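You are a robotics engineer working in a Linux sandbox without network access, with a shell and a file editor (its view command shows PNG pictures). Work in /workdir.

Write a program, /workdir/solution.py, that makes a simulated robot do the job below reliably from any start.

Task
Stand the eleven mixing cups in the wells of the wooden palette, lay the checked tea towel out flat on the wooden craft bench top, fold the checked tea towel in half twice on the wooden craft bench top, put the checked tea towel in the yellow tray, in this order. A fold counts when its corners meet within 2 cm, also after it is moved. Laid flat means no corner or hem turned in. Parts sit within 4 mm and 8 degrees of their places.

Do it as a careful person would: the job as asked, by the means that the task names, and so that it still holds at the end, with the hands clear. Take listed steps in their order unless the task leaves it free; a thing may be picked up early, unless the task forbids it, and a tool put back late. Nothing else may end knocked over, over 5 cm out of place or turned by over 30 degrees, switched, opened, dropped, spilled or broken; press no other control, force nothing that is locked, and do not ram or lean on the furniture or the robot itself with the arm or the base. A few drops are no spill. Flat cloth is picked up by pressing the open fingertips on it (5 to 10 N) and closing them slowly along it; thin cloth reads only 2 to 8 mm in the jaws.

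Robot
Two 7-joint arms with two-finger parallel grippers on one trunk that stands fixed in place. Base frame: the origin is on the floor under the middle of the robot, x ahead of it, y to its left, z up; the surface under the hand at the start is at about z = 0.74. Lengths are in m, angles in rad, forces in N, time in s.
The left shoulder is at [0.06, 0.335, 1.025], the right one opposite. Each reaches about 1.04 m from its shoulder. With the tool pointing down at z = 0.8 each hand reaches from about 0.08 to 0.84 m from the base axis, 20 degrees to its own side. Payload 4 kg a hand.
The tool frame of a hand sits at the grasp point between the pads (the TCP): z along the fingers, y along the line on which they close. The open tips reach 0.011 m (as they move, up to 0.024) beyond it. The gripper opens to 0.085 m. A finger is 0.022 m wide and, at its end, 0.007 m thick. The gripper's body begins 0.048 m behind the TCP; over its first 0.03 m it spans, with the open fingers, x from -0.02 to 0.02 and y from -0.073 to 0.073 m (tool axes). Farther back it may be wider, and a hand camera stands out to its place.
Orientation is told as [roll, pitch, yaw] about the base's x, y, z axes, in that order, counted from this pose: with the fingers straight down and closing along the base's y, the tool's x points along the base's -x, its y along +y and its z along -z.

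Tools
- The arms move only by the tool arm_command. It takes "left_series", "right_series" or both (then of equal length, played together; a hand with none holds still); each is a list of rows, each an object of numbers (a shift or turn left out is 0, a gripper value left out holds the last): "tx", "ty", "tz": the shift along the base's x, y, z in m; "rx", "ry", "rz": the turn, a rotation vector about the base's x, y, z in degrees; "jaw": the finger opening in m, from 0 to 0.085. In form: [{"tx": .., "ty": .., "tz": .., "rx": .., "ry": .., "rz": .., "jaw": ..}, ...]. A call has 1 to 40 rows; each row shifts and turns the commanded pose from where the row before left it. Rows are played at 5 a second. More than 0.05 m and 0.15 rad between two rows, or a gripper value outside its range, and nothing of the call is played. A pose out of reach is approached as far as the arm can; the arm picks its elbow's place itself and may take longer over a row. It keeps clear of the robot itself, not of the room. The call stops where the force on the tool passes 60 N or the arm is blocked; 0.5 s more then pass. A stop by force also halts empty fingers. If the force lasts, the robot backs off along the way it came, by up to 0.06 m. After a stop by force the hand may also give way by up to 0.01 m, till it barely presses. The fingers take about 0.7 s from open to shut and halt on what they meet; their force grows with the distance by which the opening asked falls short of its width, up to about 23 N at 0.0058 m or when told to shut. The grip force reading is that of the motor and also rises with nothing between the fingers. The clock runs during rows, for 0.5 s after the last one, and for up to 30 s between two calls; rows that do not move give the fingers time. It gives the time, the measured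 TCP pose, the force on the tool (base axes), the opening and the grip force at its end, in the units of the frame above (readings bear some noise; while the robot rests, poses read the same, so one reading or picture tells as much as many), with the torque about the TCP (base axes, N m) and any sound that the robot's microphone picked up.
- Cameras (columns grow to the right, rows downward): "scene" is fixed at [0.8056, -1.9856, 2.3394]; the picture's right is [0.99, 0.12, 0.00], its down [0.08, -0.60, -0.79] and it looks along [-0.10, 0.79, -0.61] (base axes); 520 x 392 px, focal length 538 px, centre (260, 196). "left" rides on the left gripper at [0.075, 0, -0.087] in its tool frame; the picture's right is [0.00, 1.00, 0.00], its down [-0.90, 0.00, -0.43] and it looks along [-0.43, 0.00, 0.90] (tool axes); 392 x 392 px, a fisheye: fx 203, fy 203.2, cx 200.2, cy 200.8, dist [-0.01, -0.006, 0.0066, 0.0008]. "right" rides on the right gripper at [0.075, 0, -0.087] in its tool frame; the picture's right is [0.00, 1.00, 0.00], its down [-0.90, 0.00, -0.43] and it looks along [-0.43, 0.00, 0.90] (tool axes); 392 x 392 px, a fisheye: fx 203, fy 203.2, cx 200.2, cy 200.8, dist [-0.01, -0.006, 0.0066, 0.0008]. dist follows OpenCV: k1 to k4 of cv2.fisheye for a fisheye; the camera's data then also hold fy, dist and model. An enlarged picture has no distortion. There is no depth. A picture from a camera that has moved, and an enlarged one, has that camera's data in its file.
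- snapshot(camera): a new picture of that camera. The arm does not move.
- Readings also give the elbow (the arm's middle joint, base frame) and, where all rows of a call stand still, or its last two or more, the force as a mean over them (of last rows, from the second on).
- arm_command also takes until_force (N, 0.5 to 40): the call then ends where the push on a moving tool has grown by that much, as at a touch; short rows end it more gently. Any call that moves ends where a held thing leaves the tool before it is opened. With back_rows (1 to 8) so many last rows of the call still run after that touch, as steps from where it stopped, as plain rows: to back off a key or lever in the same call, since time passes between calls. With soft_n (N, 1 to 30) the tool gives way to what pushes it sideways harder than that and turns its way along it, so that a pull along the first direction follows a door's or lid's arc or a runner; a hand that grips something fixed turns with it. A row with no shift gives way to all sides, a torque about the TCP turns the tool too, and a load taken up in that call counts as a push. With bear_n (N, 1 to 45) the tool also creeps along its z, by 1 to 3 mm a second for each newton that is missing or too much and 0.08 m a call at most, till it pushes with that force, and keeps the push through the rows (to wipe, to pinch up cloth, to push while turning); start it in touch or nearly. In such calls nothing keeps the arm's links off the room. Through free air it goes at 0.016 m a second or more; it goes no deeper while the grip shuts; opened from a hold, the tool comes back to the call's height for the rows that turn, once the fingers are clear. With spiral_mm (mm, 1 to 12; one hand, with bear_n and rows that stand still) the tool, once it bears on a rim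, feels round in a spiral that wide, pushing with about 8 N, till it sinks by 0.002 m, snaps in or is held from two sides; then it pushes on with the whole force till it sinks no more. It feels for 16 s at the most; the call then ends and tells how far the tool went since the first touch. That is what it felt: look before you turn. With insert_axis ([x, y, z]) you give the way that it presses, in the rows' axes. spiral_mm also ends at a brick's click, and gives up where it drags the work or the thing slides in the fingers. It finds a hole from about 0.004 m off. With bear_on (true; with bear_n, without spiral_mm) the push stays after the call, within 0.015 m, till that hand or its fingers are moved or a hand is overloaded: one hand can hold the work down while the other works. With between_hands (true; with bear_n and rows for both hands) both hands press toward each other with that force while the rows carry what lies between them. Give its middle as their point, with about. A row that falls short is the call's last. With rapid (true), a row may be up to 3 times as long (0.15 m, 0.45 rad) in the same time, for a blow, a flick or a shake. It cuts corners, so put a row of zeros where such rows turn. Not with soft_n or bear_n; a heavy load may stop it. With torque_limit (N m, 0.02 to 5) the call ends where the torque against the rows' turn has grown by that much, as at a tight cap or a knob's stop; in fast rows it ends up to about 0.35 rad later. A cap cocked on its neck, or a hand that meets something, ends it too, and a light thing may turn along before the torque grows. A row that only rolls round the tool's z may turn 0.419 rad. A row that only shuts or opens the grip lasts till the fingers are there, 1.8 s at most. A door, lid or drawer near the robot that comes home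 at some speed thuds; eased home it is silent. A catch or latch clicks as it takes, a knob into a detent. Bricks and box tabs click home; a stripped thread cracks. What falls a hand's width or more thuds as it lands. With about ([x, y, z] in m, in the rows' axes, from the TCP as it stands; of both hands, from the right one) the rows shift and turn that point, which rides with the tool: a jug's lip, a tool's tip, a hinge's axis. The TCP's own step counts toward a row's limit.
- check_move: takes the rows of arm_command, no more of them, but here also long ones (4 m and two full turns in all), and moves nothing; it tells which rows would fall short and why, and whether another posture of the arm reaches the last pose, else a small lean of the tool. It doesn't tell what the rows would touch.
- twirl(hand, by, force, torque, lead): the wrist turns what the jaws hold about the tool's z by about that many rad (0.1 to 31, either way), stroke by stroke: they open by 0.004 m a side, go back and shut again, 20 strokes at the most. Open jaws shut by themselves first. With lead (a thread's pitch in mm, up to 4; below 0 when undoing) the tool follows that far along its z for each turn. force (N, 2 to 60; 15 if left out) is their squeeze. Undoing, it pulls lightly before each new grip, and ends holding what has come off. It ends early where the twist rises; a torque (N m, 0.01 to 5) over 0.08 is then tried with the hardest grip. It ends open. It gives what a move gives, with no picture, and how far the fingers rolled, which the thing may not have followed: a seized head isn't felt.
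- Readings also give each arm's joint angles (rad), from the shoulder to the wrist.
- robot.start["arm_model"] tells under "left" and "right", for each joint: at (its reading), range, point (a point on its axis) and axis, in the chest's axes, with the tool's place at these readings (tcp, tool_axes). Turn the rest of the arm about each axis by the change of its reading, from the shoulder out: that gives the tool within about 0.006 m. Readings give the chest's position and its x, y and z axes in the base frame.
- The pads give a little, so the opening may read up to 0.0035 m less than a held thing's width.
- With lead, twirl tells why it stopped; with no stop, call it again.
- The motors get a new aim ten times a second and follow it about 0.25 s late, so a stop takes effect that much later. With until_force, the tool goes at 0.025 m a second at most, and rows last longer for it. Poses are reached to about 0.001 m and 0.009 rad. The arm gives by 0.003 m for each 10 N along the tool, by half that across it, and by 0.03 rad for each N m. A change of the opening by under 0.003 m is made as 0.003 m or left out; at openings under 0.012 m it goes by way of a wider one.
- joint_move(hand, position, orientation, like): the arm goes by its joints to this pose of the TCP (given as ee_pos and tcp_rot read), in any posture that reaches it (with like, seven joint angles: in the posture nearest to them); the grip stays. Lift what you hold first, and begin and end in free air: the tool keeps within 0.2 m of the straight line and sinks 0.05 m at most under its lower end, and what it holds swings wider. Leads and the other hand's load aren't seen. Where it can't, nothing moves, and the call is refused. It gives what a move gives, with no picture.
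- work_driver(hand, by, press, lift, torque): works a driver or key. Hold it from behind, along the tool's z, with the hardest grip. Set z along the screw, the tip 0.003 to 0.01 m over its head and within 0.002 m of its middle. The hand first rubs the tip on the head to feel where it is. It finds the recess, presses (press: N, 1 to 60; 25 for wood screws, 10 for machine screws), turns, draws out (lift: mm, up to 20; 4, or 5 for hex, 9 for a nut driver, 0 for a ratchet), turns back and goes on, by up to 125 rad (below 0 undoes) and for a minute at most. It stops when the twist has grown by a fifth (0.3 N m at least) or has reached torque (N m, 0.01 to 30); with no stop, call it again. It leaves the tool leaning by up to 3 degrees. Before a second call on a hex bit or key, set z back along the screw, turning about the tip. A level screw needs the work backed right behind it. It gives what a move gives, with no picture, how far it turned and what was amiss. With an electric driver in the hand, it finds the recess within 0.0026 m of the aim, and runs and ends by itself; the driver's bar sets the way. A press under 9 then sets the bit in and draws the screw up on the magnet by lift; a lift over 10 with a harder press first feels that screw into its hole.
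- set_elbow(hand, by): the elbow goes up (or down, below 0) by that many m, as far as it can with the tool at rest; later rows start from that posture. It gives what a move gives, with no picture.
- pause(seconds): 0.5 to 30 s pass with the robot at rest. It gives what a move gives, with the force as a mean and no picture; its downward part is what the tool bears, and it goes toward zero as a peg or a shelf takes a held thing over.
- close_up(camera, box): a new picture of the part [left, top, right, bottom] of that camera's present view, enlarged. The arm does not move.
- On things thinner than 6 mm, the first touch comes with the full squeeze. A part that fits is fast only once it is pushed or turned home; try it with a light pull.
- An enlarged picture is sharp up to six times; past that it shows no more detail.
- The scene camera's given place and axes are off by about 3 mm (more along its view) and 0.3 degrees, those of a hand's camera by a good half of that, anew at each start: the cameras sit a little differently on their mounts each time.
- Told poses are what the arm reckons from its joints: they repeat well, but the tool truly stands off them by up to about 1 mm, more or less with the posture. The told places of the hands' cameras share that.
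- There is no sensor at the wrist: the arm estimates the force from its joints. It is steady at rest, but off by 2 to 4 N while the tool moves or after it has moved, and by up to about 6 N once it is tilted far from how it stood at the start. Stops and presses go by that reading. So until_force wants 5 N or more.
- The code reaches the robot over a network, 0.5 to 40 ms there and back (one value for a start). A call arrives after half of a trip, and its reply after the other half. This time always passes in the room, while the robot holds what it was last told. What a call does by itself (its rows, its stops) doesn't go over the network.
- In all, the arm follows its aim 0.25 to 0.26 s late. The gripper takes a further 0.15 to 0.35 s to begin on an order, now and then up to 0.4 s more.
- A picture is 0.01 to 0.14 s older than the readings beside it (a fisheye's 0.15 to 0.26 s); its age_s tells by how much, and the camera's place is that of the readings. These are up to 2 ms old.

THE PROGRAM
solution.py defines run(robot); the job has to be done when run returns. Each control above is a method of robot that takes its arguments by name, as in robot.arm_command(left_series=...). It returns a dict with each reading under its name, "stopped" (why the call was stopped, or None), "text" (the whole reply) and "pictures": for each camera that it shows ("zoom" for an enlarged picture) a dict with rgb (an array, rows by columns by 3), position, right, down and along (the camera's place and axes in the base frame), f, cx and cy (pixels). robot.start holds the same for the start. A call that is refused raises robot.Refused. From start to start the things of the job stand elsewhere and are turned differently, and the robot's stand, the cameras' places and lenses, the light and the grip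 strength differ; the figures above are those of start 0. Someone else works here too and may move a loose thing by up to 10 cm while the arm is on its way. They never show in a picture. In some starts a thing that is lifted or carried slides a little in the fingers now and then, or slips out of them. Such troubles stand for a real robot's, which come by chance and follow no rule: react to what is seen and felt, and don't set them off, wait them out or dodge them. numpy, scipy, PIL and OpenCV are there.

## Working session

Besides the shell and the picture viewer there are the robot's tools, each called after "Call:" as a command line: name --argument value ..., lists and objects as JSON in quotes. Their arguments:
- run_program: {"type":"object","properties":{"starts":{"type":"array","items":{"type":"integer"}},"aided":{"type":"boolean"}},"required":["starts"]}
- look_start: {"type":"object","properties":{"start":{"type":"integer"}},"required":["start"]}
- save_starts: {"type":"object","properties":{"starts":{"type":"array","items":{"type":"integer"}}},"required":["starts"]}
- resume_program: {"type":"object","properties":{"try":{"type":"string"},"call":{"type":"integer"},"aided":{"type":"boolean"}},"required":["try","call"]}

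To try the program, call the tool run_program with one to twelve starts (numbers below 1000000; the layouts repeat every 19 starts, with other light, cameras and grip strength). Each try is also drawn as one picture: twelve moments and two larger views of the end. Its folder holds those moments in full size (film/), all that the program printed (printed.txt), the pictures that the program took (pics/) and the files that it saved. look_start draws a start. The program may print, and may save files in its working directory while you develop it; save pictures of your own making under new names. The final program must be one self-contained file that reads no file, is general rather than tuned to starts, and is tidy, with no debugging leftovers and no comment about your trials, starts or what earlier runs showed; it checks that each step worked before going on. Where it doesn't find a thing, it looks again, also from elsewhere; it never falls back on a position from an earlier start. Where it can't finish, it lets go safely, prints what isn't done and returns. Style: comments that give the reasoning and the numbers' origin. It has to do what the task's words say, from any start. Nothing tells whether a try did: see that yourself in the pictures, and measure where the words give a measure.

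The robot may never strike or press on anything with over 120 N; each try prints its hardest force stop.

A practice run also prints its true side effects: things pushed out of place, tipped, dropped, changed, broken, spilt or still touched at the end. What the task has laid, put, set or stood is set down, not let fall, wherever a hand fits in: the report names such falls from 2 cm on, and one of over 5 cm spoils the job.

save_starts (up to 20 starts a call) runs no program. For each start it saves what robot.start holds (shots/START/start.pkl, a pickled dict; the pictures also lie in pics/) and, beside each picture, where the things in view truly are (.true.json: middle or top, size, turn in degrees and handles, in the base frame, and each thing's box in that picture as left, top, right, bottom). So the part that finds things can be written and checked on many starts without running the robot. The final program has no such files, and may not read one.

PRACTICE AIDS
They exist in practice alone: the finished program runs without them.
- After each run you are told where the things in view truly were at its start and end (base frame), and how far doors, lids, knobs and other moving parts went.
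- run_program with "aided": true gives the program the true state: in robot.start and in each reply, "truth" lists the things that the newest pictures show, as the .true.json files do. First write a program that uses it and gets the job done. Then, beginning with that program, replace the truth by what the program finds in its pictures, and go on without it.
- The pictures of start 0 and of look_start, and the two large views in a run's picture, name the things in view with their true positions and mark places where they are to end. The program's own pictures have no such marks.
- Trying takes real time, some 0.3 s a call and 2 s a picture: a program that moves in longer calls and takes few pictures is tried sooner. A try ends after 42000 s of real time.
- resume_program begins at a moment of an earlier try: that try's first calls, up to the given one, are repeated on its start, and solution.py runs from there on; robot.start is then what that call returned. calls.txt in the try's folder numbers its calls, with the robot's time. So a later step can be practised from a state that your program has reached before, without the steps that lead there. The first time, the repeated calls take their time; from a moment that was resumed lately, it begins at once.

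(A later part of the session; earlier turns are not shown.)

View /workdir/view/m.jpg

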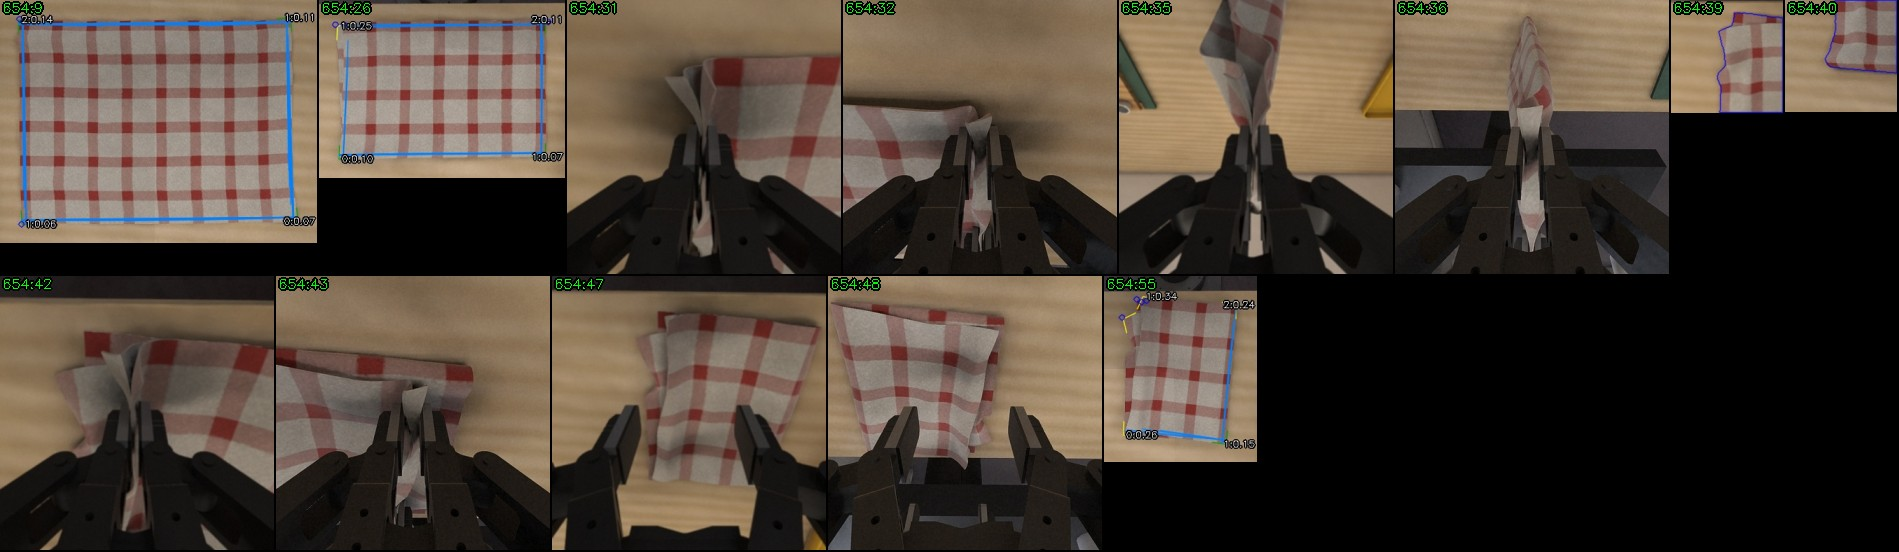

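```bash
cd /workdir && ls && wc -l src/*.py
```

```text
dev
pics
runs
shots
solution.py
src
src_bak10
src_bak11
src_bak12
src_bak13
src_bak14
src_bak15
src_bak16
src_bak8
src_bak9
start0
view
    76 src/p0_head.py
   243 src/p1_arms.py
   158 src/p2_views.py
   139 src/p3_bench.py
   188 src/p4_cups_seen.py
   262 src/p5_cups_job.py
   276 src/p6_towel_seen.py
   432 src/p7_towel_hands.py
   326 src/p8_towel_job.py
   143 src/p9_run.py
  2243 total
```

```bash
cd /workdir && cat src_bak15/p0_head.py src_bak15/p1_arms.py
```

```text
"""Stand eleven mixing cups in a palette, then spread, fold and put away a tea towel.

Everything is found with the two hand cameras: the scene camera stands somewhere else at
each start and may see next to nothing. Their pictures are projected onto level planes of
known height, which gives metric top views without any depth.

Lengths are in m, forces in N and angles in degrees, unless a comment says otherwise.
"""
import itertools
from dataclasses import dataclass, replace
from functools import cached_property

import cv2
import numpy as np
from scipy import ndimage
from scipy.optimize import least_squares, minimize
from scipy.spatial.transform import Rotation

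HANDS = ("left", "right")
SIDE = {"left": 1, "right": -1}
OTHER = {"left": "right", "right": "left"}
UP = np.array([0.0, 0.0, 1.0])
BENCH_Z = 0.74  # from the robot's data sheet


class Trouble(Exception):
    """A step did not go as planned; the caller may look again and retry."""


class Slipped(Trouble):
    """What a hand held has left its fingers."""


class OutOfSight(Trouble):
    """A picture does not show what it was taken for."""


def report(trouble):
    print(f"Trying again, because {trouble}.")
    log('TROUBLE', trouble)  # DEV


def unit(vector):
    vector = np.asarray(vector, float)
    return vector / max(np.linalg.norm(vector), 1e-12)


def direction(angle):
    """The level unit vector at this angle from the base's x."""
    return np.array([np.cos(np.radians(angle)), np.sin(np.radians(angle))])


def bearing(vector):
    return float(np.degrees(np.arctan2(vector[1], vector[0])))


def wrap(angle, about=0.0, period=360.0):
    """The equivalent of an angle that lies nearest to `about`."""
    return about + (angle - about + period / 2) % period - period / 2


def cross(a, b):
    return a[0] * b[1] - a[1] * b[0]


def at_height(xy, z):
    xy = np.asarray(xy, float)[..., :2]
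    return np.concatenate([xy, np.full(xy.shape[:-1] + (1,), z)], axis=-1)


def climb(score, start, steps):
    """The parameters near `start` at which a score is highest; `steps` are the first strides."""
    simplex = np.vstack([np.zeros(len(steps)), np.eye(len(steps))])
    best = minimize(lambda x: -score(start + x * steps), simplex[0], method="Nelder-Mead",
                    options={"initial_simplex": simplex, "xatol": 0.03, "fatol": 1.0})
    return start + best.x * steps
# ----------------------------------------------------------------------------------------
# Arms
#
# A pose is [x, y, z, heading, lean about x, lean about y] of the TCP. With no lean the
# fingers point down, the camera sits towards the heading and the jaws close across it.
# The heading is never wrapped, so a path cannot wind the wrist the wrong way round.
# ----------------------------------------------------------------------------------------

SHOULDER = {hand: np.array([0.06, 0.335 * SIDE[hand], 1.025]) for hand in HANDS}
UPPER_ARM, FOREARM, WRIST_TO_TCP = 0.421, 0.314, 0.310  # between the arm model's joints
WRIST_SPANS = 0.265, 0.722  # shoulder to wrist; the elbow's range allows 0.244 to 0.735
FINGER_WIDTH, FINGER_THICKNESS, JAW_MAX = 0.022, 0.007, 0.085
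CAMERA_IN_TOOL = np.array([0.075, 0.0, -0.087])
ROW_KEYS = ("tx", "ty", "tz", "rx", "ry", "rz")
ROW_SHIFT, ROW_TURN, CALL_ROWS = 0.04, 8.3, 40  # inside arm_command's limits


def tip_length(opening):
    """How far the fingertips reach beyond the TCP: they swing on an arc, fitted to the
    data sheet's 0.024 m when shut and 0.011 m when open."""
    return 0.024 - 0.055 + np.sqrt(0.055 ** 2 - (opening / 2 - 0.007) ** 2)


SHUT_TIP = (0.0, 0.0, tip_length(0.0))


def tool_axes(pose):
    lean = Rotation.from_rotvec([pose[4], pose[5], 0.0], degrees=True)
    turn = Rotation.from_euler("z", pose[3], degrees=True)
    return (lean * turn).as_matrix() @ np.diag([1.0, -1.0, -1.0])


def tool_pose(point, heading, lean=0.0, towards=None, offset=(0.0, 0.0, 0.0)):
    """The pose that puts `offset` (tool frame) at `point`, with the fingers swung by `lean`
    from straight down towards a bearing (by default the heading)."""
    x, y = lean * direction(heading if towards is None else towards)
    pose = np.array([0.0, 0.0, 0.0, heading, y, -x])
    pose[:3] = np.asarray(point, float) - tool_axes(pose) @ np.asarray(offset, float)
    return pose


def pose_of(position, axes, near_heading):
    """The pose that has these tool axes."""
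    up = -axes[:, 2]
    lean = unit([-up[1], up[0], 0.0]) * np.arccos(np.clip(up[2], -1.0, 1.0))
    heading = bearing(Rotation.from_rotvec(-lean).apply(axes[:, 0]))
    return np.array([*position, wrap(heading, near_heading), *np.degrees(lean[:2])])


def shifted(pose, x=0.0, y=0.0, z=0.0):
    return pose + np.array([x, y, z, 0.0, 0.0, 0.0])


def azimuth(hand, point):
    """The heading at which the last joint is in the middle of its range."""
    return bearing(np.asarray(point)[:2] - SHOULDER[hand][:2])


def wrist_offset(hand, pose):
    return pose[:3] - WRIST_TO_TCP * tool_axes(pose)[:, 2] - SHOULDER[hand]


def elbow_offset(wrist):
    """Where the elbow is when it points upward; both as seen from the shoulder."""
    span, along = np.linalg.norm(wrist), unit(wrist)
    cosine = min((UPPER_ARM ** 2 + span ** 2 - FOREARM ** 2) / (2 * UPPER_ARM * span), 1.0)
    return UPPER_ARM * (cosine * along + np.sqrt(1 - cosine ** 2) * unit(UP - along[2] * along))


def wrist_angles(hand, pose):
    """With the elbow up: how far the wrist is bent, and how far its last joint is turned."""
    wrist = wrist_offset(hand, pose)
    x, y, z = unit(wrist - elbow_offset(wrist)) @ tool_axes(pose)
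    return bearing((z, np.hypot(x, y))), wrap(bearing((x, y)), pose[3] - azimuth(hand, pose))


def in_reach(hand, pose):
    """Whether elbow and wrist stay short of their ends; the wrist's is at 117 degrees."""
    span = np.linalg.norm(wrist_offset(hand, pose))
    return WRIST_SPANS[0] < span < WRIST_SPANS[1] and wrist_angles(hand, pose)[0] < 109


def clearance(poses):
    """The gap between the two arms, whose own guard lets the cameras touch. Each arm is a
    chain of balls of 0.045 m radius; the one for the camera reaches 0.095 m from the axis."""
    balls = []
    for hand, pose in poses.items():
        wrist = wrist_offset(hand, pose)
        palm, camera = pose[:3] + [[0.0, 0.0, -0.05], [0.05, 0.0, -0.1]] @ tool_axes(pose).T
        joints = [palm, SHOULDER[hand] + wrist, SHOULDER[hand] + elbow_offset(wrist), SHOULDER[hand]]
        balls.append(np.vstack([camera, *(np.linspace(a, b, 12) for a, b in zip(joints, joints[1:]))]))
    return np.linalg.norm(balls[0][:, None] - balls[1], axis=-1).min() - 2 * 0.045


def drawn_in(hand, pose):
    """The nearest pose that the elbow's range allows: the straight way between two poses in
    reach may leave it."""
    wrist = wrist_offset(hand, pose)
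    return shifted(pose, *(unit(wrist) * np.clip(np.linalg.norm(wrist), *WRIST_SPANS) - wrist))


def reaching_pose(hand, point, heading, offset):
    """A pose in free air, leaning away from the shoulder no more than the reach demands."""
    for lean in sorted(range(-40, 65, 5), key=abs):
        pose = tool_pose(point, heading, lean, azimuth(hand, point), offset)
        if in_reach(hand, pose):
            return pose
    raise Trouble(f"the {hand} hand cannot reach {np.round(point, 2)}")


class Arms:
    """Absolute moves on top of arm_command's relative rows."""

    def __init__(self, robot):
        self.robot = robot
        self.readings = robot.start
        self.aim = {}      # the commanded pose, which the robot does not tell
        self.samples = {}  # how many readings that estimate rests on
        self.still = True
        if "t" not in self.readings: self.readings = robot.pause(seconds=0.5)  # DEV
        for hand in HANDS:
            self.resync(hand, 0.0)

    def call(self, control, **arguments):
        try:
            reply = getattr(self.robot, control)(**arguments)
        except self.robot.Refused as refusal:
            raise Trouble(f"{control} was refused: {refusal}") from refusal
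        if "t" in reply:
            self.readings, self.still = reply, control == "pause"
        dev_call(control, arguments, reply)  # DEV
        return reply

    @property
    def time(self):
        return self.readings["t"]

    def opening(self, hand):
        return self.readings[f"{hand}_gripper_width"]

    def force(self, hand):
        return np.array(self.readings[f"{hand}_wrist_force"])

    def pose(self, hand, near_heading=None):
        """The measured pose."""
        told = Rotation.from_euler("xyz", self.readings[f"{hand}_tcp_rot"]).as_matrix()
        return pose_of(self.readings[f"{hand}_ee_pos"], told @ np.diag([-1.0, 1.0, -1.0]),
                       self.aim[hand][3] if near_heading is None else near_heading)

    def resync(self, hand, near_heading=None):
        self.aim[hand] = self.pose(hand, near_heading)
        self.samples[hand] = 0

    def rows(self, paths, shift, turn):
        """Rows through the hands' waypoints, in step, and the pose that each row aims at."""
        aims = {hand: [self.aim[hand]] for hand in paths}
        for waypoints in zip(*(np.atleast_2d(path) for path in paths.values())):
            legs = [goal - aims[hand][-1] for hand, goal in zip(paths, waypoints)]
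            need = max(max(np.linalg.norm(leg[:3]) / shift,
                           (abs(leg[3]) + np.linalg.norm(leg[4:])) / turn) for leg in legs)
            for hand, goal in zip(paths, waypoints):
                poses = np.linspace(aims[hand][-1], goal, int(need) + 2)[1:]
                aims[hand].extend(drawn_in(hand, pose) for pose in poses)
        rows = {hand: [] for hand in paths}
        for hand, poses in aims.items():
            for a, b in zip(poses, poses[1:]):
                swing = Rotation.from_matrix(tool_axes(b) @ tool_axes(a).T)
                values = [*(b - a)[:3], *swing.as_rotvec(degrees=True)]
                rows[hand].append(dict(zip(ROW_KEYS, map(float, values))))
        return rows, aims

    def can_move(self, paths):
        rows, _ = self.rows(paths, 0.3, 45.0)
        reply = self.call("check_move", **{f"{hand}_series": rows[hand] for hand in paths})
        return not any("would fall short" in key for key in reply)

    def move(self, paths, jaw=(), step=ROW_SHIFT, rapid=False, **options):
        """Take each hand through its waypoints. Returns False if until_force ended the
        move, and raises Trouble if anything else kept a hand from arriving."""
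        # Rapid rows turn no faster than others, since that would swing the elbow out.
        rows, aims = self.rows(paths, 2.5 * step if rapid else step, ROW_TURN)
        if rapid:
            options["rapid"] = True
            for hand in paths:
                self.raise_elbow(hand)
        for hand in paths:
            widths = jaw.get(hand, ()) if isinstance(jaw, dict) else jaw
            for row, width in zip(rows[hand], np.atleast_1d(widths)):
                row["jaw"] = float(width)
        for first in range(0, len(next(iter(rows.values()))), CALL_ROWS):
            part = {f"{hand}_series": rows[hand][first:first + CALL_ROWS] for hand in paths}
            reply = self.call("arm_command", **part, **options)
            why = reply["stopped"] or next((f"{key}: {reply[key]}" for key in reply
                                            if "out of reach" in key), None)
            if why:
                for hand in paths:
                    passed = np.array(aims[hand][first:first + CALL_ROWS + 1])[:, 3]
                    self.resync(hand, (passed.min() + passed.max()) / 2)
                if "as much as was asked" in why:
                    return False
                raise (Slipped if "left the tool" in why else Trouble)(why)
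        for hand in paths:
            if "bear_n" in options:  # the tool has crept off the path
                self.samples[hand] = 0
            # Readings scatter by 1 mm about the commanded pose, so they are averaged.
            goal = aims[hand][-1]
            self.samples[hand] = min(self.samples[hand] + 1, 6)
            self.aim[hand] = goal + (self.pose(hand, goal[3]) - goal) / self.samples[hand]
        return True

    def raise_elbow(self, hand):
        """The elbow drifts as the arm picks its own posture, and a wall may stand 0.2 m beside it."""
        upright = SHOULDER[hand] + elbow_offset(wrist_offset(hand, self.pose(hand)))
        if np.linalg.norm(self.readings[f"{hand}_elbow"] - upright) > 0.08:
            log('  elbow', hand, self.readings[f"{hand}_elbow"] - upright)  # DEV
            self.call("set_elbow", hand=hand, by=0.1)

    def shift(self, hands, x=0.0, y=0.0, z=0.0, **options):
        return self.move({hand: shifted(self.aim[hand], x, y, z) for hand in hands}, **options)

    def set_jaws(self, hands, *widths, **options):
        """One standing row for each of the widths."""
        rows = [{"jaw": float(width)} for width in widths]
        reply = self.call("arm_command", **{f"{hand}_series": rows for hand in hands}, **options)
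        if options or reply["stopped"]:
            for hand in hands:
                self.resync(hand)

    def settle(self):
        """Pictures are 0.25 s old, and that long before a move ends the hand is still under way."""
        if not self.still:
            self.call("pause", seconds=0.7)

    def is_flipped(self, hand):
        """Whether the wrist has bent through straight, which turns its range round."""
        return np.cos(self.readings[f"{hand}_joint angles"][4]) < -0.5

    def go_home(self, hand):
        """Into a known posture, elbow up and every rolling joint near the middle of its
        range: the arms may start with the wrist wound almost to either of its ends."""
        self.call("joint_move", hand=hand, position=[0.42, 0.335 * SIDE[hand], 1.08],
                  orientation=[0.0, 0.0, np.pi], like=[0.0, 0.2, 0.0, 1.6, 0.0, 1.3, 0.0])
        self.resync(hand, 0.0)
```

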